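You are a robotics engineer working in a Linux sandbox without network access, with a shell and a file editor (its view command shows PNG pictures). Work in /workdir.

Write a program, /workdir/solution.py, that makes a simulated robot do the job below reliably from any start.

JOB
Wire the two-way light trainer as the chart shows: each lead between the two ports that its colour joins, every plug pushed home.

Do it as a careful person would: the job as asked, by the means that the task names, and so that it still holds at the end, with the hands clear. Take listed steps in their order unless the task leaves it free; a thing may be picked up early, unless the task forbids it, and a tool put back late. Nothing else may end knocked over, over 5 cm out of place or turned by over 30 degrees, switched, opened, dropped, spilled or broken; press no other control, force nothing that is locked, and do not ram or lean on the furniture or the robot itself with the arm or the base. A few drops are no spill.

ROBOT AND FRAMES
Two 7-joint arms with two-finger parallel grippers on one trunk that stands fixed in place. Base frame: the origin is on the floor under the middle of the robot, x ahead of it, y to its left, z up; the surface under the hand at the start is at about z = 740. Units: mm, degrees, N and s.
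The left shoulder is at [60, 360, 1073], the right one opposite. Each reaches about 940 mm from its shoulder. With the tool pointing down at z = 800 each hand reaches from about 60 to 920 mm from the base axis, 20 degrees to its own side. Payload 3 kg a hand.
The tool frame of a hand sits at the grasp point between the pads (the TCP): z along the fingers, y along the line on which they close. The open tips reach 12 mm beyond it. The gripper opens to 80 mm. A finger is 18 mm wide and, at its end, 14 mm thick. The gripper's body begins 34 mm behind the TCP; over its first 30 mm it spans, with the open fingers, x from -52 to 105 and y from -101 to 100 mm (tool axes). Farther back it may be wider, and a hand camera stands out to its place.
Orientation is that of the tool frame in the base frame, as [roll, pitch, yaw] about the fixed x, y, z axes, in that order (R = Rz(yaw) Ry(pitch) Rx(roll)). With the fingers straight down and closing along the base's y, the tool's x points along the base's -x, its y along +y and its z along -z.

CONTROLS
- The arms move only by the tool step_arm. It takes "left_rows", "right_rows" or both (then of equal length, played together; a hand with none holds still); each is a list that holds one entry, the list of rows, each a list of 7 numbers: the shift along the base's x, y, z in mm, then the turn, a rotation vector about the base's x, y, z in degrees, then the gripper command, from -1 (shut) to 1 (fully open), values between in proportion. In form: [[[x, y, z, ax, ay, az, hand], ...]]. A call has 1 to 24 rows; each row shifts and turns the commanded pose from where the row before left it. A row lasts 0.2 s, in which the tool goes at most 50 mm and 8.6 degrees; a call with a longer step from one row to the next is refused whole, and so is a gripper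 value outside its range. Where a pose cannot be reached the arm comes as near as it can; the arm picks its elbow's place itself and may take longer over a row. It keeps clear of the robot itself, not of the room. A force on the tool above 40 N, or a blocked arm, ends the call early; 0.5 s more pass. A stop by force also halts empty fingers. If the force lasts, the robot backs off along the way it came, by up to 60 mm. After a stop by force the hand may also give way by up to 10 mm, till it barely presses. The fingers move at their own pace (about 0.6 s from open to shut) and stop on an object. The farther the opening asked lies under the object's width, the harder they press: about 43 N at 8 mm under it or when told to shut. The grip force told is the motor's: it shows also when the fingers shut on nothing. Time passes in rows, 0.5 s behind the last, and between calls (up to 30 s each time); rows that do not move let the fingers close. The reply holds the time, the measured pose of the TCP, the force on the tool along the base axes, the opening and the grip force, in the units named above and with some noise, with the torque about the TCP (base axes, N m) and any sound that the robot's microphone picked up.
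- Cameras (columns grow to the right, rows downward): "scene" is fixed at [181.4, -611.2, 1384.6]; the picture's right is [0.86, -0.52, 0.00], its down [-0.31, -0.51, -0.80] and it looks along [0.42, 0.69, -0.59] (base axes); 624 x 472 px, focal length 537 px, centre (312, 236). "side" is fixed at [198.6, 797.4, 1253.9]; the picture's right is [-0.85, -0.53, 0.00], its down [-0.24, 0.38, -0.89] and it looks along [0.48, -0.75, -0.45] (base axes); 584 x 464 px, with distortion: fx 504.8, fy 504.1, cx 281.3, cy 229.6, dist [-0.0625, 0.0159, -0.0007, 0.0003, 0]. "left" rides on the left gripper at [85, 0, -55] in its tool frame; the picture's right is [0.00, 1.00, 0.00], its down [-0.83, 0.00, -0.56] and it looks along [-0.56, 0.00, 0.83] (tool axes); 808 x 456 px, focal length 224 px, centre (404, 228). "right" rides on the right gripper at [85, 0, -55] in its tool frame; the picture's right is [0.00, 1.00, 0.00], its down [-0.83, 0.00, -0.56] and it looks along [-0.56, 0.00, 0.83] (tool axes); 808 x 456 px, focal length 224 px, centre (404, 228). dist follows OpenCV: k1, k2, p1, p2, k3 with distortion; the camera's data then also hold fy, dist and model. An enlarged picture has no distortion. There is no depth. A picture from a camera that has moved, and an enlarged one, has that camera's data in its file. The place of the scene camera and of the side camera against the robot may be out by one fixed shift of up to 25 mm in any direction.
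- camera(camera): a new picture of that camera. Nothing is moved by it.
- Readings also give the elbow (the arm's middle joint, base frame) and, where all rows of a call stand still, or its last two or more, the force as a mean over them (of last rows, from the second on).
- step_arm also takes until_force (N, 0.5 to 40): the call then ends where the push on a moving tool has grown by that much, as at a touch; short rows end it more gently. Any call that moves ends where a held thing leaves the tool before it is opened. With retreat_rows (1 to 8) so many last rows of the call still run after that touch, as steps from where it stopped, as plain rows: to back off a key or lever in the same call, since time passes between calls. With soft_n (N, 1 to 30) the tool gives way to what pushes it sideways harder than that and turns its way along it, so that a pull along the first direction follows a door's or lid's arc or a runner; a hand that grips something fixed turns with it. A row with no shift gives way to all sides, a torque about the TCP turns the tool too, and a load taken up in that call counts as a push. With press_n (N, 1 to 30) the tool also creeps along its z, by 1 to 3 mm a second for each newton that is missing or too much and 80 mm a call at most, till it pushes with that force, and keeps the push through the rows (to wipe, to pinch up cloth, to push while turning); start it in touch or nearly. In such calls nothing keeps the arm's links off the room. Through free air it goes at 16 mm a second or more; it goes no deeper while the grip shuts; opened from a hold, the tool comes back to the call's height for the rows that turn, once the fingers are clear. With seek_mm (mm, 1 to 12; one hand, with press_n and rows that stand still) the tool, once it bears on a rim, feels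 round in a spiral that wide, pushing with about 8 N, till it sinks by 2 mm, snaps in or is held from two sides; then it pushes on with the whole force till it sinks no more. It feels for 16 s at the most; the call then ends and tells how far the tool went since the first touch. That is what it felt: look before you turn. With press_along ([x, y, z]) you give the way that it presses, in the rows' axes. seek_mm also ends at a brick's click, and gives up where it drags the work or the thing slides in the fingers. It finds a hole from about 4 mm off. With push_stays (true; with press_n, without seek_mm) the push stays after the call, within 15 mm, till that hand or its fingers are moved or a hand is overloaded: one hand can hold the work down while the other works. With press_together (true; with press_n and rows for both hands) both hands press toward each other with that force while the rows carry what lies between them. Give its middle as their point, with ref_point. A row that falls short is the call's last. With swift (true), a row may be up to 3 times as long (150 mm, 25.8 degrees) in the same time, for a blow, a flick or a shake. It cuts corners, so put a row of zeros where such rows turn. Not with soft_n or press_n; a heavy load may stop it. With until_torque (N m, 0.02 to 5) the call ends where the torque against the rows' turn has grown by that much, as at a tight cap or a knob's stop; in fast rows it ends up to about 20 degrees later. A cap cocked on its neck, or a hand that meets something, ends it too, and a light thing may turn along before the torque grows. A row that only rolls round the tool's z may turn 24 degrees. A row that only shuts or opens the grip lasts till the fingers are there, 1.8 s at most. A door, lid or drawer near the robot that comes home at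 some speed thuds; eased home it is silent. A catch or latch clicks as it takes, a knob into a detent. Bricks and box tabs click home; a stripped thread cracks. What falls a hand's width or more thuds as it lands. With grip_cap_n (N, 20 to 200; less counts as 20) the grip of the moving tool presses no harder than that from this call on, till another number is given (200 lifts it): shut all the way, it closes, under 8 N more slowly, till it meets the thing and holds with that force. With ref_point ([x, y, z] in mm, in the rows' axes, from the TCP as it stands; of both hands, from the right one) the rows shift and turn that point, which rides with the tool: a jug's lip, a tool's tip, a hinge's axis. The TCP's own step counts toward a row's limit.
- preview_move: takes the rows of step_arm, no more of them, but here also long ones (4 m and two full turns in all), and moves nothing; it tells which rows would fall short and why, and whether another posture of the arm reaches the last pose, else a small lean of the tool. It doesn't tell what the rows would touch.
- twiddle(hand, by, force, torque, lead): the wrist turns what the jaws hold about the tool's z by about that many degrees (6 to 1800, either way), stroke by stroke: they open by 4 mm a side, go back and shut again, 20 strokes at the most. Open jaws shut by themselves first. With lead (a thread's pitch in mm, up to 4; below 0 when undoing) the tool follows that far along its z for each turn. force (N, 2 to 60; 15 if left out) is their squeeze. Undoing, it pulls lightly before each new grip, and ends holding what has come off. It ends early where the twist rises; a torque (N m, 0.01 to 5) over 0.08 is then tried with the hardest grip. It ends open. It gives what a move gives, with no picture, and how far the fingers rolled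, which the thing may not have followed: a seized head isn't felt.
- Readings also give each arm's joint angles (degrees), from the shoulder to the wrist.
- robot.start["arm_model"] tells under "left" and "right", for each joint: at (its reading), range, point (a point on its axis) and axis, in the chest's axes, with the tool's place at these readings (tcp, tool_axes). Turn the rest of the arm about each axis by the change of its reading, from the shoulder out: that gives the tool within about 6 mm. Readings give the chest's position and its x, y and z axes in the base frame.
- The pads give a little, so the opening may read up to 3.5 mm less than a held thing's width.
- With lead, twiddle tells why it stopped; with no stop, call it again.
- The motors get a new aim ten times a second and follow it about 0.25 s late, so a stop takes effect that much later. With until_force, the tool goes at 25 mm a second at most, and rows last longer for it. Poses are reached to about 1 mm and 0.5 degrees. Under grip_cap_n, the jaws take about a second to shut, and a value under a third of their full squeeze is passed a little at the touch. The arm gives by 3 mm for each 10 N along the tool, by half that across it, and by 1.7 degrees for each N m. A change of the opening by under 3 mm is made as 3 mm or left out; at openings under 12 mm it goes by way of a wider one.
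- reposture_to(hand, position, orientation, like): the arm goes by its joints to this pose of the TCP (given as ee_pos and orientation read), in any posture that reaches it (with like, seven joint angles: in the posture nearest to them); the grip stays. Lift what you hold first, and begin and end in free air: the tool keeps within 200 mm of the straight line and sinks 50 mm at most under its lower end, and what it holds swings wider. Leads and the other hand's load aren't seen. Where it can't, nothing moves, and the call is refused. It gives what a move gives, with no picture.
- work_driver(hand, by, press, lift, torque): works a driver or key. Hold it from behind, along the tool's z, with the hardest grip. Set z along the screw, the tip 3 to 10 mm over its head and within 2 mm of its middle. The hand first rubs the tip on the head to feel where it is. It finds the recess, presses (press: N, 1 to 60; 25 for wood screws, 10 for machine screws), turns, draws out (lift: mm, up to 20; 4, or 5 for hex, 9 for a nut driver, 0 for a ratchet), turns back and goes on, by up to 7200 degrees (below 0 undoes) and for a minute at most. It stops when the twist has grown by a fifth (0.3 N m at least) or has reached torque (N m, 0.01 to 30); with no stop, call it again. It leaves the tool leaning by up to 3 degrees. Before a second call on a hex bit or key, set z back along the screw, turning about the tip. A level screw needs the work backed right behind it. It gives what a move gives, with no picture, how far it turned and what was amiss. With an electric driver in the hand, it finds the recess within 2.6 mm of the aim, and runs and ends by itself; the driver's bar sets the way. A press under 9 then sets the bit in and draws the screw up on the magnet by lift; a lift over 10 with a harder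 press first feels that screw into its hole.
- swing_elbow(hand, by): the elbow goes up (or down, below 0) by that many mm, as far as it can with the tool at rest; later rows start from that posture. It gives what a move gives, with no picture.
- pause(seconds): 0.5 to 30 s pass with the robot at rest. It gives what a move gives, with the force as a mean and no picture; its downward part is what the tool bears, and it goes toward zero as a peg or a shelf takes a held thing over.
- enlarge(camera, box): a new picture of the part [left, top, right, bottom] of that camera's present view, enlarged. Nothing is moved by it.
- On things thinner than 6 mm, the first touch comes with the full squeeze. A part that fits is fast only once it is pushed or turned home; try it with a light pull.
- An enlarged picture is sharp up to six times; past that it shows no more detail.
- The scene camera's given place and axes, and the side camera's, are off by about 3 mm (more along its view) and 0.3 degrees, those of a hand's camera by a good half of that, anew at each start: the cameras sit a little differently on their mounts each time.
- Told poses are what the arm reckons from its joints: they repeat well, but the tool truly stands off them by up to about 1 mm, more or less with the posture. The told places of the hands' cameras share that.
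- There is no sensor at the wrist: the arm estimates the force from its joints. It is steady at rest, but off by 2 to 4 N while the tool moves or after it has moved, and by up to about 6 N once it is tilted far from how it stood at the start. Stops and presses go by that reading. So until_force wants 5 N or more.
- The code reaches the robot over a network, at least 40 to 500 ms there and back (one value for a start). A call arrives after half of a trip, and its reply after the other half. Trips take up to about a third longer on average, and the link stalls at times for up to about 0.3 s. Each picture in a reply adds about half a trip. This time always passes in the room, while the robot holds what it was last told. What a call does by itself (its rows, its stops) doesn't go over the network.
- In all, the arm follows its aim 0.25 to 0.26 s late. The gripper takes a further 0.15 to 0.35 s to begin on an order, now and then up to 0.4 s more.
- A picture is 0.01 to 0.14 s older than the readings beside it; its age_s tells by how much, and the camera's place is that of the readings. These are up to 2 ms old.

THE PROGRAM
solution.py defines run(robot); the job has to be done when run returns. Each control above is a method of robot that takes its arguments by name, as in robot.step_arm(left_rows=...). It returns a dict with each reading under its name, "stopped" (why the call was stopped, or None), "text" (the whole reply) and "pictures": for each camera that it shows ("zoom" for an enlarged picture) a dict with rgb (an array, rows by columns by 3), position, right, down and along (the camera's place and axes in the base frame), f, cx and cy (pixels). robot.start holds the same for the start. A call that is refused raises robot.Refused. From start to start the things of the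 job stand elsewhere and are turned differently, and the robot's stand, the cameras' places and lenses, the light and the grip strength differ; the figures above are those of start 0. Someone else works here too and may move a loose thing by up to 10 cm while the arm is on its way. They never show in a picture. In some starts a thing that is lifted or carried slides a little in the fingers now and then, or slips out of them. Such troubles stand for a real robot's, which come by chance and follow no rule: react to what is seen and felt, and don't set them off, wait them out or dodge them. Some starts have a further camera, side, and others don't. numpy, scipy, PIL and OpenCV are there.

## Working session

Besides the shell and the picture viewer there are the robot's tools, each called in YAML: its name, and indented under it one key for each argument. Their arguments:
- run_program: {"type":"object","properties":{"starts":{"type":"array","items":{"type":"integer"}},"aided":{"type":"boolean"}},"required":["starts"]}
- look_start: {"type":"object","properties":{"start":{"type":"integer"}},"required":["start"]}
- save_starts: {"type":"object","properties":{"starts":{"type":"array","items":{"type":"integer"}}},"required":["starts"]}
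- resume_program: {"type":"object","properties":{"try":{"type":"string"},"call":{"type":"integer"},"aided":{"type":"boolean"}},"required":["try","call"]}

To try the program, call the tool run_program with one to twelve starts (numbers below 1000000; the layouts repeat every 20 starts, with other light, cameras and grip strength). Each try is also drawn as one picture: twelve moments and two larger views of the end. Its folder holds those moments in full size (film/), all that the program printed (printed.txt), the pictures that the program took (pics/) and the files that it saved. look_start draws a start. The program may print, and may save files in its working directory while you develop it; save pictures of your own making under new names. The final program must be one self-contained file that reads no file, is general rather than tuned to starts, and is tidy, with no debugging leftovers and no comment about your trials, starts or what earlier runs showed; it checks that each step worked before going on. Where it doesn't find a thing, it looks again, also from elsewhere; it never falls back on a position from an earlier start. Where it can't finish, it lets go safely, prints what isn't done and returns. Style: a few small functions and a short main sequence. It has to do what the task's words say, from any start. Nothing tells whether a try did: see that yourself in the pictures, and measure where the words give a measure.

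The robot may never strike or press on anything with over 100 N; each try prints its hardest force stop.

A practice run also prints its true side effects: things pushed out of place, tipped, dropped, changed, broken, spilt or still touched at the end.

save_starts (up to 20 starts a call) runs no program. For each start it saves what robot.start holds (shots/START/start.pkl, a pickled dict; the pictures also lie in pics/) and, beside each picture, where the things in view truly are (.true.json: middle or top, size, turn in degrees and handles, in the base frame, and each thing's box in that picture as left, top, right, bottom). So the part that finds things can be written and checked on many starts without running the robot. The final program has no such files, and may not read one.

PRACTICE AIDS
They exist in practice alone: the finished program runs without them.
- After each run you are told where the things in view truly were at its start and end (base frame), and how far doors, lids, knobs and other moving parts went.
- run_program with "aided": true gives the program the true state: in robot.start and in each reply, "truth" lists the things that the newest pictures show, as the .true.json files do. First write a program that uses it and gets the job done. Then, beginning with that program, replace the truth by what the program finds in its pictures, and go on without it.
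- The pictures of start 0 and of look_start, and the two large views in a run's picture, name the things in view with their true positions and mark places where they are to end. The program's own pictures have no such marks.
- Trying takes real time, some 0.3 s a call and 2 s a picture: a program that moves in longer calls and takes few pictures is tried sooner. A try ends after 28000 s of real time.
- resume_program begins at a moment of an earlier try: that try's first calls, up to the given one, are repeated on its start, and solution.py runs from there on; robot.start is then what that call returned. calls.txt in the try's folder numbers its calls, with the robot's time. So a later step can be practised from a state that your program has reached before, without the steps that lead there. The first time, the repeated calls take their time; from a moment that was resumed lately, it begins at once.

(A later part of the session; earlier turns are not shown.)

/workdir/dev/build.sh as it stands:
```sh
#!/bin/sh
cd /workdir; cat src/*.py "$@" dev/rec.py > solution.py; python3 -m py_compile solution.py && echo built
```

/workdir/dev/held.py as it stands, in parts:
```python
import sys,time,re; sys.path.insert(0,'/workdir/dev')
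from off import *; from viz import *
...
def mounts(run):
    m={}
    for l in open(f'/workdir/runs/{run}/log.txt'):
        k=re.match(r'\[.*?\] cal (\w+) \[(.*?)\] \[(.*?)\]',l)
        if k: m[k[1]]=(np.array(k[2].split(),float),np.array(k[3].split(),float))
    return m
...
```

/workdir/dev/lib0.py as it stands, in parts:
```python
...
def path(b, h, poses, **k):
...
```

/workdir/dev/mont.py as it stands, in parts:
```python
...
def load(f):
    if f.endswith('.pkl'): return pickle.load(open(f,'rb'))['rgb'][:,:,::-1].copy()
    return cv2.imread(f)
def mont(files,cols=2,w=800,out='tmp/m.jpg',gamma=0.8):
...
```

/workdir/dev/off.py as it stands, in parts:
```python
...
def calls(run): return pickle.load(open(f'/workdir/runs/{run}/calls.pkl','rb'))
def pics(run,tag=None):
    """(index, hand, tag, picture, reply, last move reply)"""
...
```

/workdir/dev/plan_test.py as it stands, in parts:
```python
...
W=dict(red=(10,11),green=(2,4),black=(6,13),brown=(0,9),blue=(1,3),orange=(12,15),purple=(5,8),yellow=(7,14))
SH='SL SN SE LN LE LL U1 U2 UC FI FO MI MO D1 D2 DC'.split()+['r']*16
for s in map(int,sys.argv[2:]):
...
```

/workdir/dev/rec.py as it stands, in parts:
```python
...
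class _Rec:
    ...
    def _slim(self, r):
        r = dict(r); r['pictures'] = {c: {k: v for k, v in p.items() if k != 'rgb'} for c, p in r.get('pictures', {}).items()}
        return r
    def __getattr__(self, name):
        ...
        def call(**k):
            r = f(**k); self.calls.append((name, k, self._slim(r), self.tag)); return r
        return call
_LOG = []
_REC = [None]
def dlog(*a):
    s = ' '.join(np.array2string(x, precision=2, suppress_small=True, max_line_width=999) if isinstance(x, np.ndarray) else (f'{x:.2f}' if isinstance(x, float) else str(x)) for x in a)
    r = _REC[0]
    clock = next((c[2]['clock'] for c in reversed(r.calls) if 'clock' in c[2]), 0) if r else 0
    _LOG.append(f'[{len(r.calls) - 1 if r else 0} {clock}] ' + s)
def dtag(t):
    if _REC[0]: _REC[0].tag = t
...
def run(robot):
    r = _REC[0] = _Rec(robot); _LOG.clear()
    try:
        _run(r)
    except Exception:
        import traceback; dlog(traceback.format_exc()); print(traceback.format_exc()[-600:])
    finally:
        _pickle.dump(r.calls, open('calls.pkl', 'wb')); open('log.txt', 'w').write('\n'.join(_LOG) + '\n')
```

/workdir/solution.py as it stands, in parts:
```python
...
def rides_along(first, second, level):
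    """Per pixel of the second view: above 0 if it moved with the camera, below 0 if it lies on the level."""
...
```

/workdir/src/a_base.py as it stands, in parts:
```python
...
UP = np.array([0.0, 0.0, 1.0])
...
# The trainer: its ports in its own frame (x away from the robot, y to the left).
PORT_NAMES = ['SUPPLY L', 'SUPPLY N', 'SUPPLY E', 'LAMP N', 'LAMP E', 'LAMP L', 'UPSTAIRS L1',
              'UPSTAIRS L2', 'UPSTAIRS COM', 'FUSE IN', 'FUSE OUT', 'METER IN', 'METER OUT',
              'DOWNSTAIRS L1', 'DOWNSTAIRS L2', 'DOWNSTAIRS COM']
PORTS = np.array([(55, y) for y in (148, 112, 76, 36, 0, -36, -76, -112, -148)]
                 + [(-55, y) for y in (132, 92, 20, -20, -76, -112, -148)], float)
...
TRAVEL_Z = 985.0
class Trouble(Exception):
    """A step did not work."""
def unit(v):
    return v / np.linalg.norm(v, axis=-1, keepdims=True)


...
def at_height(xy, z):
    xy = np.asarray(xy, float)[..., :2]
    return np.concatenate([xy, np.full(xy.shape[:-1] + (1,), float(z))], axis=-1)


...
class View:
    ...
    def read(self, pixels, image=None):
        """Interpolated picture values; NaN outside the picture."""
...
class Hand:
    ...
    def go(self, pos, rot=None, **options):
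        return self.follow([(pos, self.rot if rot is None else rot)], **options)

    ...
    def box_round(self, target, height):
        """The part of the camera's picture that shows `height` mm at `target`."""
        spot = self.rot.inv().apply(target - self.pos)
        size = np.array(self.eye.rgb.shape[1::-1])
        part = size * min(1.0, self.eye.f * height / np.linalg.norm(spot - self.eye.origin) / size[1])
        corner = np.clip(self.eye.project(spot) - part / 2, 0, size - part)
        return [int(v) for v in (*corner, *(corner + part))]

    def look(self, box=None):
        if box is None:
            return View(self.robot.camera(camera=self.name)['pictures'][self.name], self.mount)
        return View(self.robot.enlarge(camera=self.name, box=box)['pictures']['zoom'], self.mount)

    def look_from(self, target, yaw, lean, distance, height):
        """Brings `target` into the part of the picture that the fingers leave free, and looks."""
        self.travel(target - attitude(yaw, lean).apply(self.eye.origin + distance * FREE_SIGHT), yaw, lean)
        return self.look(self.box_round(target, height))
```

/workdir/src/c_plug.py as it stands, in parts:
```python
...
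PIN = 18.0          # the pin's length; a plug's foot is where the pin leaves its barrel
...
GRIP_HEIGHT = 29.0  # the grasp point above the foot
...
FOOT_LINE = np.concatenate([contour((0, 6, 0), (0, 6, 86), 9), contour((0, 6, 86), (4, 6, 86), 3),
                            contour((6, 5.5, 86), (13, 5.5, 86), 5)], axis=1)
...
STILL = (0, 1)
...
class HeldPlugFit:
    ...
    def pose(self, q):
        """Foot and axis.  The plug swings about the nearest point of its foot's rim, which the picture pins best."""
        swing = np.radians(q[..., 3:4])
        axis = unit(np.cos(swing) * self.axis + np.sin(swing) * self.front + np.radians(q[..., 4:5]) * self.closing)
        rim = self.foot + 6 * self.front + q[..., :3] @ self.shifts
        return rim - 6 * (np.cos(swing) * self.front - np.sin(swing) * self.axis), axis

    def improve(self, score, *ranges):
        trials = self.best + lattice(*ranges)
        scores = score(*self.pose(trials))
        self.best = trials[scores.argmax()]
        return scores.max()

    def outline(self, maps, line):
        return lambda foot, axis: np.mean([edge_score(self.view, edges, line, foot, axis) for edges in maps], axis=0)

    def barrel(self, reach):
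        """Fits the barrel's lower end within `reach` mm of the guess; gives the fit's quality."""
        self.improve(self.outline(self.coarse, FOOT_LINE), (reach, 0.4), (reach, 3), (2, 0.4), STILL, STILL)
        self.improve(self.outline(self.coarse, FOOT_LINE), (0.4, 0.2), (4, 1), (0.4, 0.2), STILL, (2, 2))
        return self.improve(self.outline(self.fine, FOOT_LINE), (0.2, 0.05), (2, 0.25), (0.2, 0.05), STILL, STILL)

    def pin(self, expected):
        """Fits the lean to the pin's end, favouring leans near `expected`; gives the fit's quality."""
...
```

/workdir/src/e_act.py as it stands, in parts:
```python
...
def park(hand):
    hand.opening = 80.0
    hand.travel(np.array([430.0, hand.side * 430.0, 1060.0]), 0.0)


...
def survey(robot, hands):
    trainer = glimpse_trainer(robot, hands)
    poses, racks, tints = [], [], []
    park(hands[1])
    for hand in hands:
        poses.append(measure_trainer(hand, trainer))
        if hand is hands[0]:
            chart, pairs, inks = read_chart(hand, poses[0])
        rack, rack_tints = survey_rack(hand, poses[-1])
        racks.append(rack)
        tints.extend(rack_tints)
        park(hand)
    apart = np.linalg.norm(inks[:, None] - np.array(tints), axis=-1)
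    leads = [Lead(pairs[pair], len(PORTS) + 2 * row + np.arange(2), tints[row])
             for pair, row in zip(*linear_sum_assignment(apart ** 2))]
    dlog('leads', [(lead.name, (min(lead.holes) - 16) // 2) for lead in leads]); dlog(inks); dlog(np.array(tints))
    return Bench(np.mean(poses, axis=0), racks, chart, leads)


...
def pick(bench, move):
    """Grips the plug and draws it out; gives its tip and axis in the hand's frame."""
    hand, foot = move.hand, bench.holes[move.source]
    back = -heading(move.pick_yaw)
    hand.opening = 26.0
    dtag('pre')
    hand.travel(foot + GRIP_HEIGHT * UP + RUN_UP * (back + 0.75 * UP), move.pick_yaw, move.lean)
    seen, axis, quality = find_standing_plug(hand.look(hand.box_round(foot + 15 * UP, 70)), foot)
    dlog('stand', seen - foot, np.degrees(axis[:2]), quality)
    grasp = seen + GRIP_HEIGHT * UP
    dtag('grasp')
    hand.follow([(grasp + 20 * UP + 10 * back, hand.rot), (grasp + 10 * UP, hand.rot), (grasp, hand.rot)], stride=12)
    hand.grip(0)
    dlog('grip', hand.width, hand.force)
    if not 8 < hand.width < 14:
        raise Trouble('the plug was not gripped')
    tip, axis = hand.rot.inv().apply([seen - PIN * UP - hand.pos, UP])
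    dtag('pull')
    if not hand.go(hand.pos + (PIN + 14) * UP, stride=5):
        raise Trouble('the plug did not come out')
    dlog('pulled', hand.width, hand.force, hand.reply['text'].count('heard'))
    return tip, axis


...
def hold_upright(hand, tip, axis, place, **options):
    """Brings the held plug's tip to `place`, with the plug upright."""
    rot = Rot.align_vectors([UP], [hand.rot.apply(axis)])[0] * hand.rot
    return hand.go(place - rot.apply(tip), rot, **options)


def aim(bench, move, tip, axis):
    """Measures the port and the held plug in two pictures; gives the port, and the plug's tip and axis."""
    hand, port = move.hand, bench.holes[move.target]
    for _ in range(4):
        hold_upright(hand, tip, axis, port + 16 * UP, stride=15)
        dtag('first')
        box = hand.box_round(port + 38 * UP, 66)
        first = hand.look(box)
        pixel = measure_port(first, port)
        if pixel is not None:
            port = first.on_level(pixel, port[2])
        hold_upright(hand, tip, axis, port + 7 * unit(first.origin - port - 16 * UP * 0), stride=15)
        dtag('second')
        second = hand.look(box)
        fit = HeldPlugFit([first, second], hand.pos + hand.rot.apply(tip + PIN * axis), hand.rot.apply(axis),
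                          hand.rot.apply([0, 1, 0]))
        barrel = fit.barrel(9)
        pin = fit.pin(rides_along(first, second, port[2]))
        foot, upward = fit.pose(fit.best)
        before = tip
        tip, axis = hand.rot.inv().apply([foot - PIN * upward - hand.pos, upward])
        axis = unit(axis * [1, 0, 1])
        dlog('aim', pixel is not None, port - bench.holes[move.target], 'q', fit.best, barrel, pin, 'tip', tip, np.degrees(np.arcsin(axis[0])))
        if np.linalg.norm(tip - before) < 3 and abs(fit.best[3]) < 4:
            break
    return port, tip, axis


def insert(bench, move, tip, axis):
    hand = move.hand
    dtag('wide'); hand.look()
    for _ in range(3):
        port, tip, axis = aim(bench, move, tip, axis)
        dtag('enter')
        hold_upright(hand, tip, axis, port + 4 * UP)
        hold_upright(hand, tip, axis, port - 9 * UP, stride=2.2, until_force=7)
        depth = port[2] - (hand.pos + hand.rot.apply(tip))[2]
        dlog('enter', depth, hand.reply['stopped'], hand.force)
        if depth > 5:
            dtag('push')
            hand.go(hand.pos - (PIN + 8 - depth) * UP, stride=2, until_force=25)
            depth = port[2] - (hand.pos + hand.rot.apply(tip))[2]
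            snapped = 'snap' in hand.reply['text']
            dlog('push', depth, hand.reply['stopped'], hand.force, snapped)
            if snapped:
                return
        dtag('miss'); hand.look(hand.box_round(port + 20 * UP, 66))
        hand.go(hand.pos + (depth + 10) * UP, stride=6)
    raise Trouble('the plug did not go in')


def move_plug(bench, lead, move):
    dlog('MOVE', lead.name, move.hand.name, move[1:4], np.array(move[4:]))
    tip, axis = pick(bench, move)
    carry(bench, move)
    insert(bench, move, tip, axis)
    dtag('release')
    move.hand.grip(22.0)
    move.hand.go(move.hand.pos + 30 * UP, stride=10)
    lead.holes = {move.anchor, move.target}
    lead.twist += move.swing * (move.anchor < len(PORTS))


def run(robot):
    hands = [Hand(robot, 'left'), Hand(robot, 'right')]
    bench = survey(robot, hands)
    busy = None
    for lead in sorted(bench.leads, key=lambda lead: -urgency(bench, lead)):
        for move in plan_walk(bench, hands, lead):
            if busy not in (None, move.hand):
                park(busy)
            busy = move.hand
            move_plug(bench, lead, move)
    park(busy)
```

View /workdir/tmp/a.jpg

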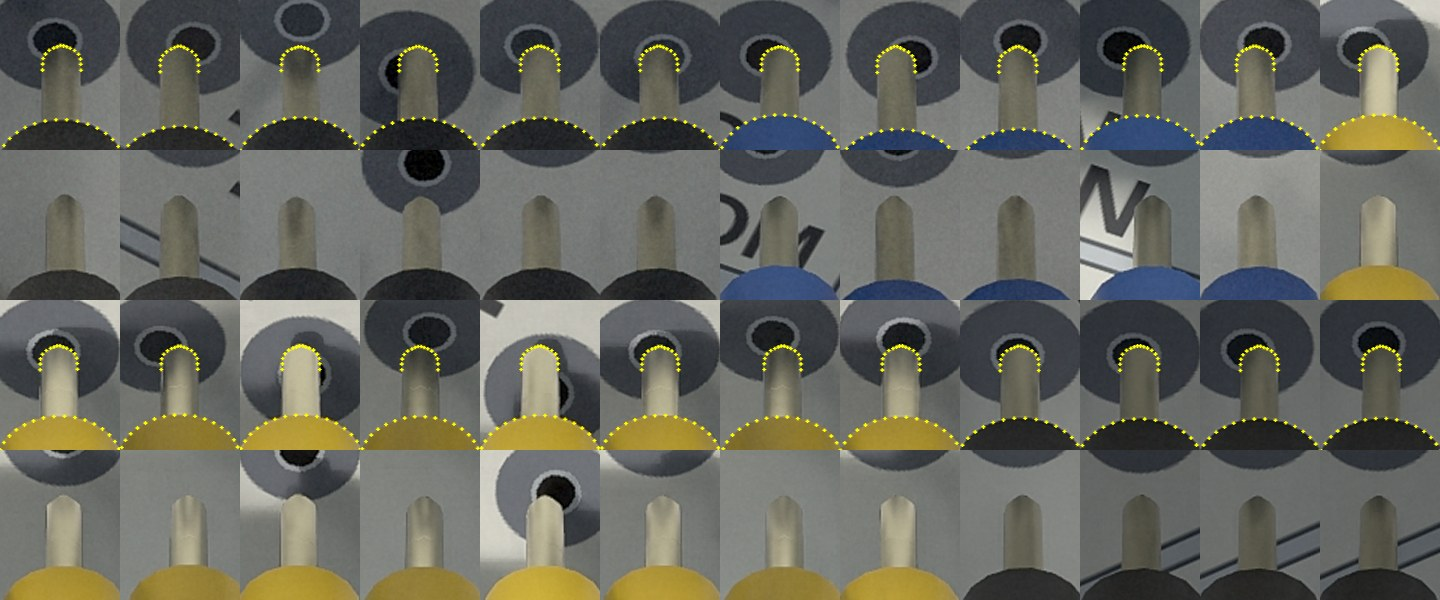

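```bash
cd /workdir && python3 - <<'E'
c=open('src/c_plug.py').read()
c=c.replace('''        return self.improve(self.outline(self.fine, FOOT_LINE), (0.2, 0.05), (2, 0.25), (0.2, 0.05), STILL, STILL)

''','''        quality = self.improve(self.outline(self.fine, FOOT_LINE), (0.2, 0.05), (2, 0.25), (0.2, 0.05), STILL, STILL)
        # Its width tells its distance only roughly, so a small slide in the fingers is mostly not believed.
        self.slide = slide = (self.pose(self.best)[0] - self.foot) @ self.axis
        if abs(slide) < 3:
            self.best[1] -= 0.7 * slide / (self.shifts[1] @ self.axis)
        return quality

''').replace('''        self.improve(self.outline(self.fine, FOOT_LINE), (0.2, 0.05), (2, 0.25), (0.2, 0.05), STILL, STILL)
        return self.improve(score''','''        self.improve(self.outline(self.fine, FOOT_LINE), (0.3, 0.05), STILL, (0.3, 0.05), STILL, STILL)
        return self.improve(score''')
open('src/c_plug.py','w').write(c)
e=open('src/e_act.py').read()
e=e.replace("    grasp = seen + GRIP_HEIGHT * UP\n","    seen = foot if move.source < len(PORTS) else (seen + foot) / 2\n    grasp = seen + GRIP_HEIGHT * UP\n")
e=e.replace("pin = fit.pin(rides_along(first, second, port[2]))","pin = fit.pin(unit(hand.pos + hand.rot.apply(tip + (PIN + GRIP_HEIGHT) * axis) - fit.pose(fit.best)[0]))")
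e=e.replace("port + 7 * unit(first.origin - port - 16 * UP * 0)","port + 5 * UP + 1.5 * hand.rot.apply([1, 0, 0])")
e=e.replace("'q', fit.best, barrel","'q', fit.best, float(fit.slide), barrel")
i=e.index('def insert('); j=e.index('def move_plug')
e=e[:i]+'''def insert(bench, move, tip, axis):
    hand = move.hand
    dtag('wide'); hand.look()

    def sunk():
        return port[2] - (hand.pos + hand.rot.apply(tip))[2]

    for _ in range(4):
        port, tip, axis = aim(bench, move, tip, axis)
        dtag('enter')
        for _ in range(3):
            hold_upright(hand, tip, axis, port + 3 * UP)
            if np.linalg.norm((hand.pos + hand.rot.apply(tip) - port)[:2]) < 0.5:
                break
        hold_upright(hand, tip, axis, port - 5.5 * UP, stride=3)
        dlog('enter', sunk(), (hand.pos + hand.rot.apply(tip) - port)[:2], hand.force)
        if sunk() > 3.2:
            dtag('push')
            hand.go(hand.pos - (PIN + 8 - sunk()) * UP, stride=2.5, until_force=26)
            snapped = 'snap' in hand.reply['text']
            dlog('push', sunk(), bool(hand.reply['stopped']), hand.force, snapped)
            if snapped:
                return
        else:
            sight = unit(tip - hand.eye.origin)
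            tip = tip + sight * (sunk() - 0.3) / hand.rot.apply(sight)[2]
        dtag('miss'); hand.look(hand.box_round(port + 20 * UP, 66))
        hand.go(hand.pos + (sunk() + 10) * UP, stride=6)
    raise Trouble('the plug did not go in')


'''+e[j:]
e=e.replace('''    lead.holes = {move.anchor, move.target}
''','''    move.hand.go(at_height(move.hand.pos, TRAVEL_Z))
    dtag('after'); dlog('left', move.hand.force, move.hand.reply['stopped']); move.hand.look()
    lead.holes = {move.anchor, move.target}
''').replace("move[1:4], np.array(move[4:])","np.array(move[1:4]), np.array(move[4:]).round()")
e=e.replace('''    park(busy)
''','''    park(busy)
''')
e=e.rstrip()+'''
    dtag('end'); hands[0].look_from(bench.trainer[:3], 0, 5, 330, 300); park(hands[0])
'''
e=e.replace("dlog('leads', [(lead.name, (min(lead.holes) - 16) // 2) for lead in leads]); dlog(inks); dlog(np.array(tints))","dlog('leads', np.array([(min(lead.holes) - 16) // 2 for lead in leads]), pairs, apart[linear_sum_assignment(apart ** 2)])")
open('src/e_act.py','w').write(e)
r=open('dev/rec.py').read()
r=r.replace("print(traceback.format_exc()[-600:])","print(traceback.format_exc().splitlines()[-1])").replace("isinstance(x, float)","isinstance(x, (float, np.floating))")
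r=r.replace("r = f(**k); self.calls.append((name, k, self._slim(r), self.tag)); return r","""r = f(**k); self.calls.append((name, k, self._slim(r), self.tag))
            if name == 'step_arm':
                odd = [l for l in r['text'].splitlines() if l.split(':')[0] not in r and 'snap' not in l]
                if odd or (r['stopped'] and 'until_force' not in k): dlog('!!', self.tag, r['stopped'], odd)
            return r""")
open('dev/rec.py','w').write(r)
E
dev/build.sh; python3 - <<'E'
import pickle
C=pickle.load(open('/workdir/runs/009_start9/calls.pkl','rb'))
for i in (40,65,133): print([l for l in C[i][2]['text'].splitlines() if l.split(':')[0] not in C[i][2] or 'heard' in l], C[i][2].get('heard'))
E
```

```text
built
['heard: snap'] snap
['heard: pop'] pop
['heard: snap'] snap
```

run_program:
  starts: [0,3,4,9,10,17]
  aided: true

```text
start 0: the program ran to its end; ended at 302 s after 224 calls; force stops 0; side effects: yellow lead b is still touched; yellow lead is still touched; picture: runs/010_start0/film.png
truly, at the start (base frame, mm): red lead middle [524.0, 354.0, 850.0]; red plug middle [524.0, 419.0, 773.0], turned -90.0 degrees; red plug middle [524.0, 289.0, 773.0], turned -90.0 degrees; green lead middle [609.0, 354.0, 850.0]; green plug middle [609.0, 419.0, 773.0], turned -90.0 degrees; green plug middle [609.0, 289.0, 773.0], turned -90.0 degrees; black lead middle [694.0, 354.0, 850.0]; black plug middle [694.0, 419.0, 773.0], turned -90.0 degrees; black plug middle [694.0, 289.0, 773.0], turned -90.0 degrees; brown lead middle [779.0, 354.0, 850.0]; brown plug middle [779.0, 419.0, 773.0], turned -90.0 degrees; brown plug middle [779.0, 289.0, 773.0], turned -90.0 degrees; blue lead middle [524.0, -246.0, 850.0];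 blue plug middle [524.0, -181.0, 773.0], turned -90.0 degrees; blue plug middle [524.0, -311.0, 773.0], turned -90.0 degrees; orange lead middle [609.0, -246.0, 850.0]
truly, at the end (base frame, mm): red lead middle [524.0, 354.0, 850.0]; red plug middle [524.0, 419.0, 773.0], turned -90.0 degrees; red plug middle [524.0, 289.0, 773.0], turned -90.0 degrees; green lead middle [608.0, 354.0, 850.0]; green plug middle [608.0, 419.0, 773.0], turned -93.0 degrees; green plug middle [609.0, 289.0, 773.0], turned -88.0 degrees; black lead middle [607.0, 4.0, 839.0]; black plug middle [534.0, -7.0, 791.0], turned 156.0 degrees; black plug middle [642.0, -28.0, 791.0], turned -137.0 degrees; brown lead middle [768.0, 334.0, 837.0]; brown plug middle [778.0, 418.0, 773.0], turned -90.0 degrees; brown plug middle [780.0, 289.0, 773.0], turned -85.0 degrees; blue lead middle [679.0, 94.0, 862.0]; blue plug middle [663.0, 82.0, 791.0], turned -83.0 degrees; blue plug middle [678.0, 156.0, 791.0], turned -166.0 degrees; orange lead middle [608.0, -242.0, 850.0]
<run_path>.Trouble: the plug did not go in

start 3: the program ran to its end; ended at 476 s after 335 calls; force stops 0; side effects: brown lead is still touched; picture: runs/010_start3/film.png
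truly, at the start (base frame, mm): red lead middle [574.0, 254.0, 850.0]; red plug middle [574.0, 319.0, 773.0], turned -90.0 degrees; red plug middle [574.0, 189.0, 773.0], turned -90.0 degrees; green lead middle [659.0, 254.0, 850.0]; green plug middle [659.0, 319.0, 773.0], turned -90.0 degrees; green plug middle [659.0, 189.0, 773.0], turned -90.0 degrees; black lead middle [744.0, 254.0, 850.0]; black plug middle [744.0, 319.0, 773.0], turned -90.0 degrees; black plug middle [744.0, 189.0, 773.0], turned -90.0 degrees; brown lead middle [829.0, 254.0, 850.0]; brown plug middle [829.0, 319.0, 773.0], turned -90.0 degrees; brown plug middle [829.0, 189.0, 773.0], turned -90.0 degrees; blue lead middle [574.0, -346.0, 850.0]; blue plug middle [574.0, -281.0, 773.0], turned -90.0 degrees; blue plug middle [574.0, -411.0, 773.0], turned -90.0 degrees; orange lead middle [659.0, -346.0, 850.0]
truly, at the end (base frame, mm): red lead middle [628.0, 11.0, 871.0]; red plug middle [616.0, 44.0, 791.0], turned 139.0 degrees; red plug middle [610.0, -28.0, 791.0], turned -92.0 degrees; green lead middle [655.0, 234.0, 839.0]; green plug middle [658.0, 318.0, 773.0], turned -92.0 degrees; green plug middle [659.0, 188.0, 773.0], turned -90.0 degrees; black lead middle [654.0, -158.0, 826.0]; black plug middle [603.0, -123.0, 791.0], turned 157.0 degrees; black plug middle [713.0, -131.0, 791.0], turned -69.0 degrees; brown lead middle [792.0, 159.0, 816.0]; brown plug middle [730.0, 92.0, 791.0], turned 46.0 degrees; brown plug middle [830.0, 190.0, 773.0], turned 32.0 degrees; blue lead middle [736.0, -25.0, 817.0]; blue plug middle [673.0, -83.0, 786.0], turned -75.0 degrees; blue plug middle [727.0, 56.0, 791.0], turned -33.0 degrees; orange lead middle [660.0, -321.0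, 835.0]
<run_path>.Trouble: the plug was not gripped

start 4: the program ran to its end; ended at 380 s after 224 calls; force stops 0; side effects: black lead is still touched; picture: runs/010_start4/film.png
truly, at the start (base frame, mm): red lead middle [424.0, 254.0, 850.0]; red plug middle [424.0, 319.0, 773.0], turned -90.0 degrees; red plug middle [424.0, 189.0, 773.0], turned -90.0 degrees; green lead middle [509.0, 254.0, 850.0]; green plug middle [509.0, 319.0, 773.0], turned -90.0 degrees; green plug middle [509.0, 189.0, 773.0], turned -90.0 degrees; black lead middle [594.0, 254.0, 850.0]; black plug middle [594.0, 319.0, 773.0], turned -90.0 degrees; black plug middle [594.0, 189.0, 773.0], turned -90.0 degrees; brown lead middle [679.0, 254.0, 850.0]; brown plug middle [679.0, 319.0, 773.0], turned -90.0 degrees; brown plug middle [679.0, 189.0, 773.0], turned -90.0 degrees; blue lead middle [424.0, -346.0, 850.0]; blue plug middle [424.0, -281.0, 773.0], turned -90.0 degrees; blue plug middle [424.0, -411.0, 773.0], turned -90.0 degrees; orange lead middle [509.0, -346.0, 850.0]
truly, at the end (base frame, mm): red lead middle [424.0, 254.0, 850.0]; red plug middle [424.0, 319.0, 773.0], turned -90.0 degrees; red plug middle [424.0, 189.0, 773.0], turned -90.0 degrees; green lead middle [507.0, 232.0, 835.0]; green plug middle [509.0, 318.0, 773.0], turned -90.0 degrees; green plug middle [509.0, 189.0, 773.0], turned -88.0 degrees; black lead middle [562.0, -117.0, 853.0]; black plug middle [498.0, -113.0, 791.0], turned 151.0 degrees; black plug middle [608.0, -106.0, 791.0], turned -46.0 degrees; brown lead middle [676.0, 228.0, 833.0]; brown plug middle [679.0, 318.0, 773.0], turned -90.0 degrees; brown plug middle [679.0, 189.0, 773.0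], turned -89.0 degrees; blue lead middle [541.0, -56.0, 810.0]; blue plug middle [454.0, -43.0, 757.0], turned 47.0 degrees; blue plug middle [600.0, 6.0, 791.0], turned 123.0 degrees; orange lead middle [509.0, -340.0, 850.0]
<run_path>.Trouble: the plug was not gripped

start 9: the program ran to its end; ended at 725 s after 486 calls; force stops 0; side effects: none; picture: runs/010_start9/film.png
truly, at the start (base frame, mm): red lead middle [474.0, 354.0, 850.0]; red plug middle [474.0, 419.0, 773.0], turned -90.0 degrees; red plug middle [474.0, 289.0, 773.0], turned -90.0 degrees; green lead middle [559.0, 354.0, 850.0]; green plug middle [559.0, 419.0, 773.0], turned -90.0 degrees; green plug middle [559.0, 289.0, 773.0], turned -90.0 degrees; black lead middle [644.0, 354.0, 850.0]; black plug middle [644.0, 419.0, 773.0], turned -90.0 degrees; black plug middle [644.0, 289.0, 773.0], turned -90.0 degrees; brown lead middle [729.0, 354.0, 850.0]; brown plug middle [729.0, 419.0, 773.0], turned -90.0 degrees; brown plug middle [729.0, 289.0, 773.0], turned -90.0 degrees; blue lead middle [474.0, -246.0, 850.0]; blue plug middle [474.0, -181.0, 773.0], turned -90.0 degrees; blue plug middle [474.0, -311.0, 773.0], turned -90.0 degrees; orange lead middle [559.0, -246.0, 850.0]
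truly, at the end (base frame, mm): red lead middle [513.0, 116.0, 861.0]; red plug middle [486.0, 138.0, 791.0], turned 64.0 degrees; red plug middle [497.0, 67.0, 791.0], turned -131.0 degrees; green lead middle [599.0, 103.0, 855.0]; green plug middle [597.0, 139.0, 791.0], turned 145.0 degrees; green plug middle [609.0, 64.0, 791.0], turned -23.0 degrees; black lead middle [591.0, 5.0, 828.0]; black plug middle [512.0, -27.0, 792.0], turned 150.0 degrees; black plug middle [633.0, 105.0, 787.0], turned -1.0 degrees; brown lead middle [531.0, 187.0, 854.0]; brown plug middle [586.0, 211.0, 791.0], turned 74.0 degrees; brown plug middle [480.0, 178.0, 791.0], turned 116.0 degrees; blue lead middle [589.0, 126.0, 828.0]; blue plug middle [592.0, 175.0, 791.0], turned 41.0 degrees; blue plug middle [604.0, 100.0, 791.0], turned 135.0 degrees; orange lead middle [502.0, -39.0, 819.0]

start 10: the program ran to its end; ended at 776 s after 479 calls; force stops 0; side effects: purple lead b is still touched; purple lead is still touched; yellow lead is still touched; picture: runs/010_start10/film.png
truly, at the start (base frame, mm): red lead middle [574.0, 304.0, 850.0]; red plug middle [574.0, 369.0, 773.0], turned -90.0 degrees; red plug middle [574.0, 239.0, 773.0], turned -90.0 degrees; green lead middle [659.0, 304.0, 850.0]; green plug middle [659.0, 369.0, 773.0], turned -90.0 degrees; green plug middle [659.0, 239.0, 773.0], turned -90.0 degrees; black lead middle [744.0, 304.0, 850.0]; black plug middle [744.0, 369.0, 773.0], turned -90.0 degrees; black plug middle [744.0, 239.0, 773.0], turned -90.0 degrees; brown lead middle [829.0, 304.0, 850.0]; brown plug middle [829.0, 369.0, 773.0], turned -90.0 degrees; brown plug middle [829.0, 239.0, 773.0],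 turned -90.0 degrees; blue lead middle [574.0, -296.0, 850.0]; blue plug middle [574.0, -231.0, 773.0], turned -90.0 degrees; blue plug middle [574.0, -361.0, 773.0], turned -90.0 degrees; orange lead middle [659.0, -296.0, 850.0]
truly, at the end (base frame, mm): red lead middle [673.0, 87.0, 847.0]; red plug middle [645.0, 113.0, 791.0], turned 151.0 degrees; red plug middle [640.0, 41.0, 791.0], turned -101.0 degrees; green lead middle [735.0, 75.0, 846.0]; green plug middle [754.0, 89.0, 791.0], turned 73.0 degrees; green plug middle [748.0, 13.0, 791.0], turned 98.0 degrees; black lead middle [674.0, -49.0, 848.0]; black plug middle [743.0, -63.0, 791.0], turned -50.0 degrees; black plug middle [633.0, -55.0, 791.0], turned -136.0 degrees; brown lead middle [712.0, 159.0, 850.0]; brown plug middle [759.0, 161.0, 791.0], turned 45.0 degrees; brown plug middle [648.0, 153.0, 791.0], turned 171.0 degrees; blue lead middle [758.0, 90.0, 826.0]; blue plug middle [756.0, 125.0, 791.0], turned 156.0 degrees; blue plug middle [751.0, 49.0, 791.0], turned 141.0 degrees; orange lead middle [645.0, -67.0, 851.0]
<run_path>.Trouble: the plug did not go in

start 17: the program ran to its end; ended at 276 s after 150 calls; force stops 0; side effects: black lead is still touched; picture: runs/010_start17/film.png
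truly, at the start (base frame, mm): red lead middle [474.0, 154.0, 850.0]; red plug middle [474.0, 219.0, 773.0], turned -90.0 degrees; red plug middle [474.0, 89.0, 773.0], turned -90.0 degrees; green lead middle [559.0, 154.0, 850.0]; green plug middle [559.0, 219.0, 773.0], turned -90.0 degrees; green plug middle [559.0, 89.0, 773.0], turned -90.0 degrees; black lead middle [644.0, 154.0, 850.0]; black plug middle [644.0, 219.0, 773.0], turned -90.0 degrees; black plug middle [644.0, 89.0, 773.0], turned -90.0 degrees; brown lead middle [729.0, 154.0, 850.0]; brown plug middle [729.0, 219.0, 773.0], turned -90.0 degrees; brown plug middle [729.0, 89.0, 773.0], turned -90.0 degrees; blue lead middle [474.0, -446.0, 850.0]; blue plug middle [474.0, -381.0, 773.0], turned -90.0 degrees; blue plug middle [474.0, -511.0, 773.0], turned -90.0 degrees; orange lead middle [559.0, -446.0, 850.0]
truly, at the end (base frame, mm): red lead middle [474.0, 154.0, 850.0]; red plug middle [474.0, 219.0, 773.0], turned -90.0 degrees; red plug middle [474.0, 89.0, 773.0], turned -90.0 degrees; green lead middle [559.0, 149.0, 850.0]; green plug middle [559.0, 219.0, 773.0], turned -90.0 degrees; green plug middle [559.0, 88.0, 773.0], turned -90.0 degrees; black lead middle [562.0, -197.0, 859.0]; black plug middle [492.0, -205.0, 791.0], turned 131.0 degrees; black plug middle [602.0, -204.0, 791.0], turned -64.0 degrees; brown lead middle [727.0, 152.0, 851.0]; brown plug middle [729.0, 219.0, 773.0], turned -93.0 degrees; brown plug middle [729.0, 89.0, 773.0], turned -78.0 degrees; blue lead middle [556.0, -155.0, 821.0]; blue plug middle [507.0, -154.0, 786.0], turned 24.0 degrees; blue plug middle [601.0, -92.0, 791.0], turned -150.0 degrees; orange lead middle [560.0, -422.0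, 836.0]
<run_path>.Trouble: the plug was not gripped
```

```bash
cd /workdir; cat > dev/summ.py <<'E'
# compact per-move summary of a run
import sys,re; sys.path.insert(0,'/workdir/dev')
from off import *
SH='SL SN SE LN LE LL U1 U2 UC FI FO MI MO D1 D2 DC'.split()+['r']*16
def short(n): return {'SUPPLY L':'brn','SUPPLY N':'blu','SUPPLY E':'grn','LAMP L':'pur','UPSTAIRS L1':'blk','UPSTAIRS L2':'yel','FUSE OUT':'red','METER OUT':'ora'}.get(n.split(' - ')[0],n)
for run in sys.argv[1:]:
    print('==',run); line=''
    for l in open(f'/workdir/runs/{run}/log.txt'):
        m=re.match(r'\[(\d+) ([\d.]+)\] (\S+) ?(.*)',l)
        if not m: continue
        i,t,k,r=m.groups(); n=[float(x) for x in re.findall(r'-?\d+\.?\d*',r)]
        if k=='MOVE':
            if line: print(line)
            q=re.match(r'(.*) (left|right) \[(.*?)\] \[(.*?)\]',r); h=[int(x) for x in q[3].split()]
            line=f"{i} {short(q[1])} {q[2][0]} {SH[h[0]]}>{SH[h[1]]} {[int(float(x)) for x in q[4].split()]}".replace(', ',',')
        elif k=='stand' and (np.hypot(*n[:2])>2.5 or n[5]<.5): line+=f' stand{n[:2]}q{n[5]}'
        elif k=='grip' and not 10<n[0]<12: line+=f' grip{n[0]}'
        elif k=='aim': line+=f' a({n[-1]:.0f}°,{n[8]:+.1f}'+(f',q{n[9]}/{n[10]}' if n[9]<.5 or n[10]<.7 else '')+('' if r[0]=='T' else ',noport')+')'
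        elif k=='enter' and n[0]<4: line+=f' MISS{n[0]:.1f}'
        elif k=='push': line+=f' p{n[0]:.0f}'+('' if r.strip().endswith('True') else ' NOSNAP')
        elif k in('!!','note'): line+=f' <{i} {r[:150]}>'
        elif k=='Traceback': line+=' EXC'
    print(line)
    C=calls(run); prev={}
    for i,c in enumerate(C):
        if c[2].get('heard') not in(None,'snap') and not(c[3]=='pull' and c[2]['heard']=='pop'): print('   heard',i,c[3],c[2]['heard'])
E
python3 dev/summ.py 010_start{0,3,4,9,10,17}
```

```text
== 010_start0
25 blk l r>SE [-94,60,4,172] a(3°,-0.6) p19
44 blk l r>U1 [-105,59,4,177] a(1°,-0.9) p19
65 blk l SE>D1 [-108,-17,4,90] stand[1.4, 3.2]q0.64 a(5°,+0.1) p13 NOSNAP a(4°,-0.3) p18
96 blu r r>U2 [93,222,4,136] a(5°,+0.6) p17
117 blu l r>LN [32,-100,4,-148] a(-0°,+0.7) a(-0°,-0.0) p19
140 blu r U2>SN [78,235,12,180] a(13°,+3.7) a(13°,-1.1) MISS-3.5 a(13°,+3.7) a(13°,-1.6) MISS3.8 p15
178 yel r r>UC [103,-20,4,-119] a(4°,+1.7) p11 NOSNAP a(1°,+0.1) MISS1.0 a(0°,+0.1) p12 NOSNAP a(-0°,-0.3) p13 NOSNAP EXC
== 010_start3
25 blk l r>SE [-90,66,4,173] a(3°,-0.1) p19
45 blk l r>U1 [-101,-232,20,-177] a(18°,+0.4) p19
66 blk l SE>D1 [-102,-9,4,90] stand[1.6, 3.0]q0.66 a(5°,+0.6) p14 NOSNAP a(5°,+0.9) p19
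96 blu r r>D2 [93,-61,4,-193] a(-10°,-12.8,q0.44/0.61) a(-14°,+4.2) a(-14°,+0.2) p20
124 blu r r>LE [84,208,4,144] a(4°,+1.4) p17
144 blu l D2>SN [49,-100,4,-136] stand[-2.0, -1.6]q0.62 a(5°,+0.9) p18
166 blu r LE>LN [64,90,4,0] stand[-1.2, -2.6]q0.65 a(4°,+0.4) p18
184 yel r r>U2 [83,-53,4,-134] a(4°,-0.2) MISS0.3 a(4°,+0.9) p17 NOSNAP a(3°,+4.2) a(3°,-0.5) MISS3.8 p17
226 yel r r>D2 [141,47,12,-140] a(9°,-0.3) a(10°,+0.2) p17 NOSNAP a(11°,+4.3,q0.58/0.67) a(11°,-0.5) MISS3.8 p15 NOSNAP a(10°,+0.3) p19
274 red l r>FO [-92,-225,4,-164] a(5°,+1.2) p18
292 red l r>MI [-81,58,4,160] a(1°,+0.9) p19
312 brn l r>SL [-90,47,4,134] a(3°,+0.5) p19
330 brn l r>FI [-148,43,20,140] grip0.0 EXC
   heard 183 release pop
== 010_start4
25 blk l r>SE [-91,63,4,181] a(3°,+0.9) p19
46 blk l r>U1 [-93,-235,4,-177] a(7°,+2.3) p14 NOSNAP a(9°,-0.0) p19
77 blk l SE>D1 [-93,-2,4,90] stand[0.8, 3.6]q0.67 a(3°,-0.5) a(4°,-1.2) MISS1.1 a(3°,-1.2) MISS3.9 p11 NOSNAP a(1°,-0.7) p14 NOSNAP a(1°,+0.3) p19
131 blu r r>DC [91,205,4,140] a(2°,+1.2) p17
151 blu l r>MO [33,-95,4,-136] stand[1.4, 0.8]q0.49 a(8°,+0.5) a(8°,-0.2) MISS3.6 p16 NOSNAP a(7°,+4.2) a(8°,+0.7) p13 NOSNAP a(7°,-0.4) p18
200 blu r DC>LN [97,205,4,117] a(4°,+0.6) p18
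220 blu l MO>SN [25,-90,4,-117] stand[-0.6, -1.8]q0.33 grip0.0 EXC
   heard 198 release pop, thud
== 010_start9
25 blk l r>SE [-93,59,4,162] a(3°,+0.5) p19
45 blk l r>U1 [-106,-228,4,-154] a(1°,+1.0) MISS2.2 a(1°,-0.9) MISS3.8 p18
76 blk l SE>D1 [-85,5,4,90] stand[-0.2, 2.6]q0.68 a(5°,-0.4) p18
97 blu r r>DC [94,213,4,150] a(4°,-0.7) p17
117 blu l r>MO [41,-88,4,-142] a(0°,-0.4) a(-0°,+0.7) p18
142 blu r DC>LN [105,211,4,117] a(4°,+2.2) p18
162 blu l MO>SN [32,-82,4,-117] stand[-3.4, -1.8]q0.58 a(4°,+0.7) a(4°,+0.3) p18
186 yel r r>U2 [91,-52,4,-142] a(3°,+1.8) MISS3.8 p17
205 yel r r>D2 [126,60,4,-119] a(2°,+0.6) p17
225 brn l r>SL [-94,65,4,118] a(5°,+3.0) a(5°,+0.2) MISS3.7 p10 NOSNAP a(3°,+0.6) p10 NOSNAP a(-1°,-0.3) a(-0°,+0.3) p10 NOSNAP a(-3°,+0.2) p17
282 brn l r>FI [-141,10,4,168] a(1°,+1.2) MISS3.6 p19
304 red l r>FO [-91,66,4,184] a(4°,+1.5) p19
325 red l r>MI [-85,71,4,184] a(2°,+1.5) p19
344 grn l r>SE [-92,-217,4,-166] a(4°,+1.1,q0.48/0.79) p19
363 grn l r>LE [-83,77,4,175] a(1°,+4.2,q0.42/0.86) a(7°,-2.1,q0.61/0.5,noport) a(19°,-2.8,q0.57/0.4) a(0°,-1.9) p17
397 pur r r>UC [92,-55,4,-172] a(2°,+2.7) MISS4.0 p17
418 pur r r>LL [104,-46,4,-180] a(2°,+1.8) p17
439 ora r r>DC [93,-51,4,-156] a(1°,+3.0) p17
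460 ora r r>MO [119,-52,4,-196] a(1°,+0.9) p18
   heard 417 release pop
   heard 481 release pop
== 010_start10
25 blk l r>FO [-98,46,4,142] a(4°,+0.9) p19
46 blk l r>D1 [-133,57,4,214] a(1°,+1.0) p19
66 blk l FO>U1 [-98,-203,12,-90] stand[0.8, 2.6]q0.65 a(13°,-0.3) p18
88 blu r r>DC [99,217,4,153] a(3°,+0.3) p18
108 blu r r>MO [65,-61,4,-157] a(8°,+1.1) MISS0.3 a(8°,+0.5) MISS3.9 p17
136 blu r DC>LN [85,202,12,117] a(13°,+2.4) MISS3.9 p18
158 blu l MO>SN [13,-94,4,-117] a(5°,+0.1) MISS3.9 p18
179 yel r r>U2 [87,-60,4,-146] a(18°,+0.6) a(4°,-0.4) a(-6°,-0.0,q0.56/0.58) a(4°,+0.8) MISS3.4 p10 NOSNAP a(0°,+0.3,q0.48/0.76) p14 NOSNAP a(0°,+0.5) p18
230 yel r r>D2 [108,-56,4,-128] a(3°,+0.7) p17
251 red l r>FO [-98,-218,4,-150] a(5°,+1.1) p19
271 red l r>MI [-64,64,4,146] a(4°,+1.0) p19
289 grn l r>SE [-98,60,4,212] a(3°,+0.3) p19
309 grn l r>LE [-62,66,4,144] a(2°,+2.2) p19
329 brn l r>SL [-86,53,4,138] a(2°,+2.9) p19
349 brn l r>FI [-132,38,12,136] a(10°,+2.3) p18
370 ora r r>DC [99,-59,4,-163] a(3°,+2.0) p17
390 ora r r>MO [111,-61,4,-201] a(6°,+0.2) p17
411 pur r r>UC [99,-63,4,-176] a(5°,+4.1,q0.49/0.88) a(5°,-1.4,q0.47/0.98) MISS-4.2 a(3°,+3.8,q0.42/0.95) a(3°,+1.8,q0.47/0.9) MISS-3.2 a(-3°,+7.3,q0.43/0.95) a(3°,-1.1,q0.49/0.83) a(4°,-3.1,q0.45/0.86) a(-14°,-2.9,q0.39/0.65) MISS2.3 a(1°,-0.8,q0.44/0.75,noport) a(3°,-1.9,q0.45/0.95) MISS-4.5 EXC
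== 010_start17
25 blk l r>SE [-88,56,4,163] a(3°,+1.6) p19
45 blk r r>U1 [221,91,4,-162] stand[-1.0, -3.2]q0.66 a(0°,+2.0) p19
65 blk l SE>D1 [-88,-8,4,90] stand[-0.2, 3.8]q0.69 a(5°,-1.7) p19
84 blu r r>DC [91,-70,4,-190] a(3°,+2.2) p17
103 blu r r>MO [84,-67,4,-170] a(1°,+0.2) p18
124 blu r DC>LN [98,197,4,117] a(4°,+1.4) p18
146 blu l MO>SN [19,-98,4,-117] stand[-3.2, 0.4]q0.37 grip0.0 EXC
   heard 123 release pop
```

```bash
cd /workdir
cat > dev/show.py <<'E'
# show.py cols width run:index ...  (nearest picture at or before that call)
import sys; sys.path.insert(0,'/workdir/dev')
from off import *; from mont import mont
ims=[]; cache={}
for a in sys.argv[3:]:
    if ':' in a: run,a=a.split(':')
    P=cache.setdefault(run,None) or pics(run); cache[run]=P
    if a.isdigit(): p=[p for p in P if p[0]<=int(a)][-1]
    else: t,i=a.split('@'); p=[p for p in P if p[0]<=int(i) and p[2]==t][-1]
    im=p[3]['rgb'][:,:,::-1].copy(); cv2.putText(im,f'{run[4:]} {p[0]} {p[2]}',(4,22),0,.8,(0,255,255),2); ims.append(im)
mont(ims,int(sys.argv[1]),int(sys.argv[2]),out='/workdir/tmp/a.jpg',gamma=.7)
E
python3 dev/show.py 2 760 010_start3:wide@183 after@184 010_start4:wide@198 after@199 010_start17:wide@123 after@124 010_start9:wide@417 wide@481
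python3 - <<'E'
import sys; sys.path.insert(0,'/workdir/dev')
from off import *
for run,i in(('010_start3',183),('010_start4',198),('010_start17',123),('010_start9',417),('010_start9',481)):
    C=calls(run); print(run,[(c[3],np.array(list(c[1].values())[0][0])[:,2].sum().round(),c[2]['right_contact_force'],c[2]['left_contact_force'],c[2].get('heard')) for c in C[i-1:i+1]])
E
```

```text
010_start3 [('release', np.float64(30.0), [1.0, 1.7, -0.2], [1.5, -0.1, 0.3], None), ('release', np.float64(156.0), [0.0, 0.7, -0.4], [0.7, 0.3, 0.3], 'pop')]
010_start4 [('release', np.float64(30.0), [0.0, 0.3, -0.2], [1.9, -1.3, -0.8], None), ('release', np.float64(159.0), [-0.5, 0.6, -0.2], [0.3, -0.2, -0.3], 'pop, thud')]
010_start17 [('release', np.float64(30.0), [0.5, -0.5, -4.1], [2.4, -0.6, -0.2], None), ('release', np.float64(156.0), [1.2, 1.4, -3.7], [1.9, 0.0, 0.3], 'pop')]
010_start9 [('release', np.float64(30.0), [0.5, -1.4, -0.4], [0.7, -0.5, 1.0], None), ('release', np.float64(156.0), [0.5, -0.4, -1.3], [-0.2, -1.0, -0.1], 'pop')]
010_start9 [('release', np.float64(30.0), [0.1, 0.4, 1.8], [-0.2, 0.1, 0.7], None), ('release', np.float64(156.0), [2.4, 0.4, 0.7], [-0.3, -1.6, 0.9], 'pop')]
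```

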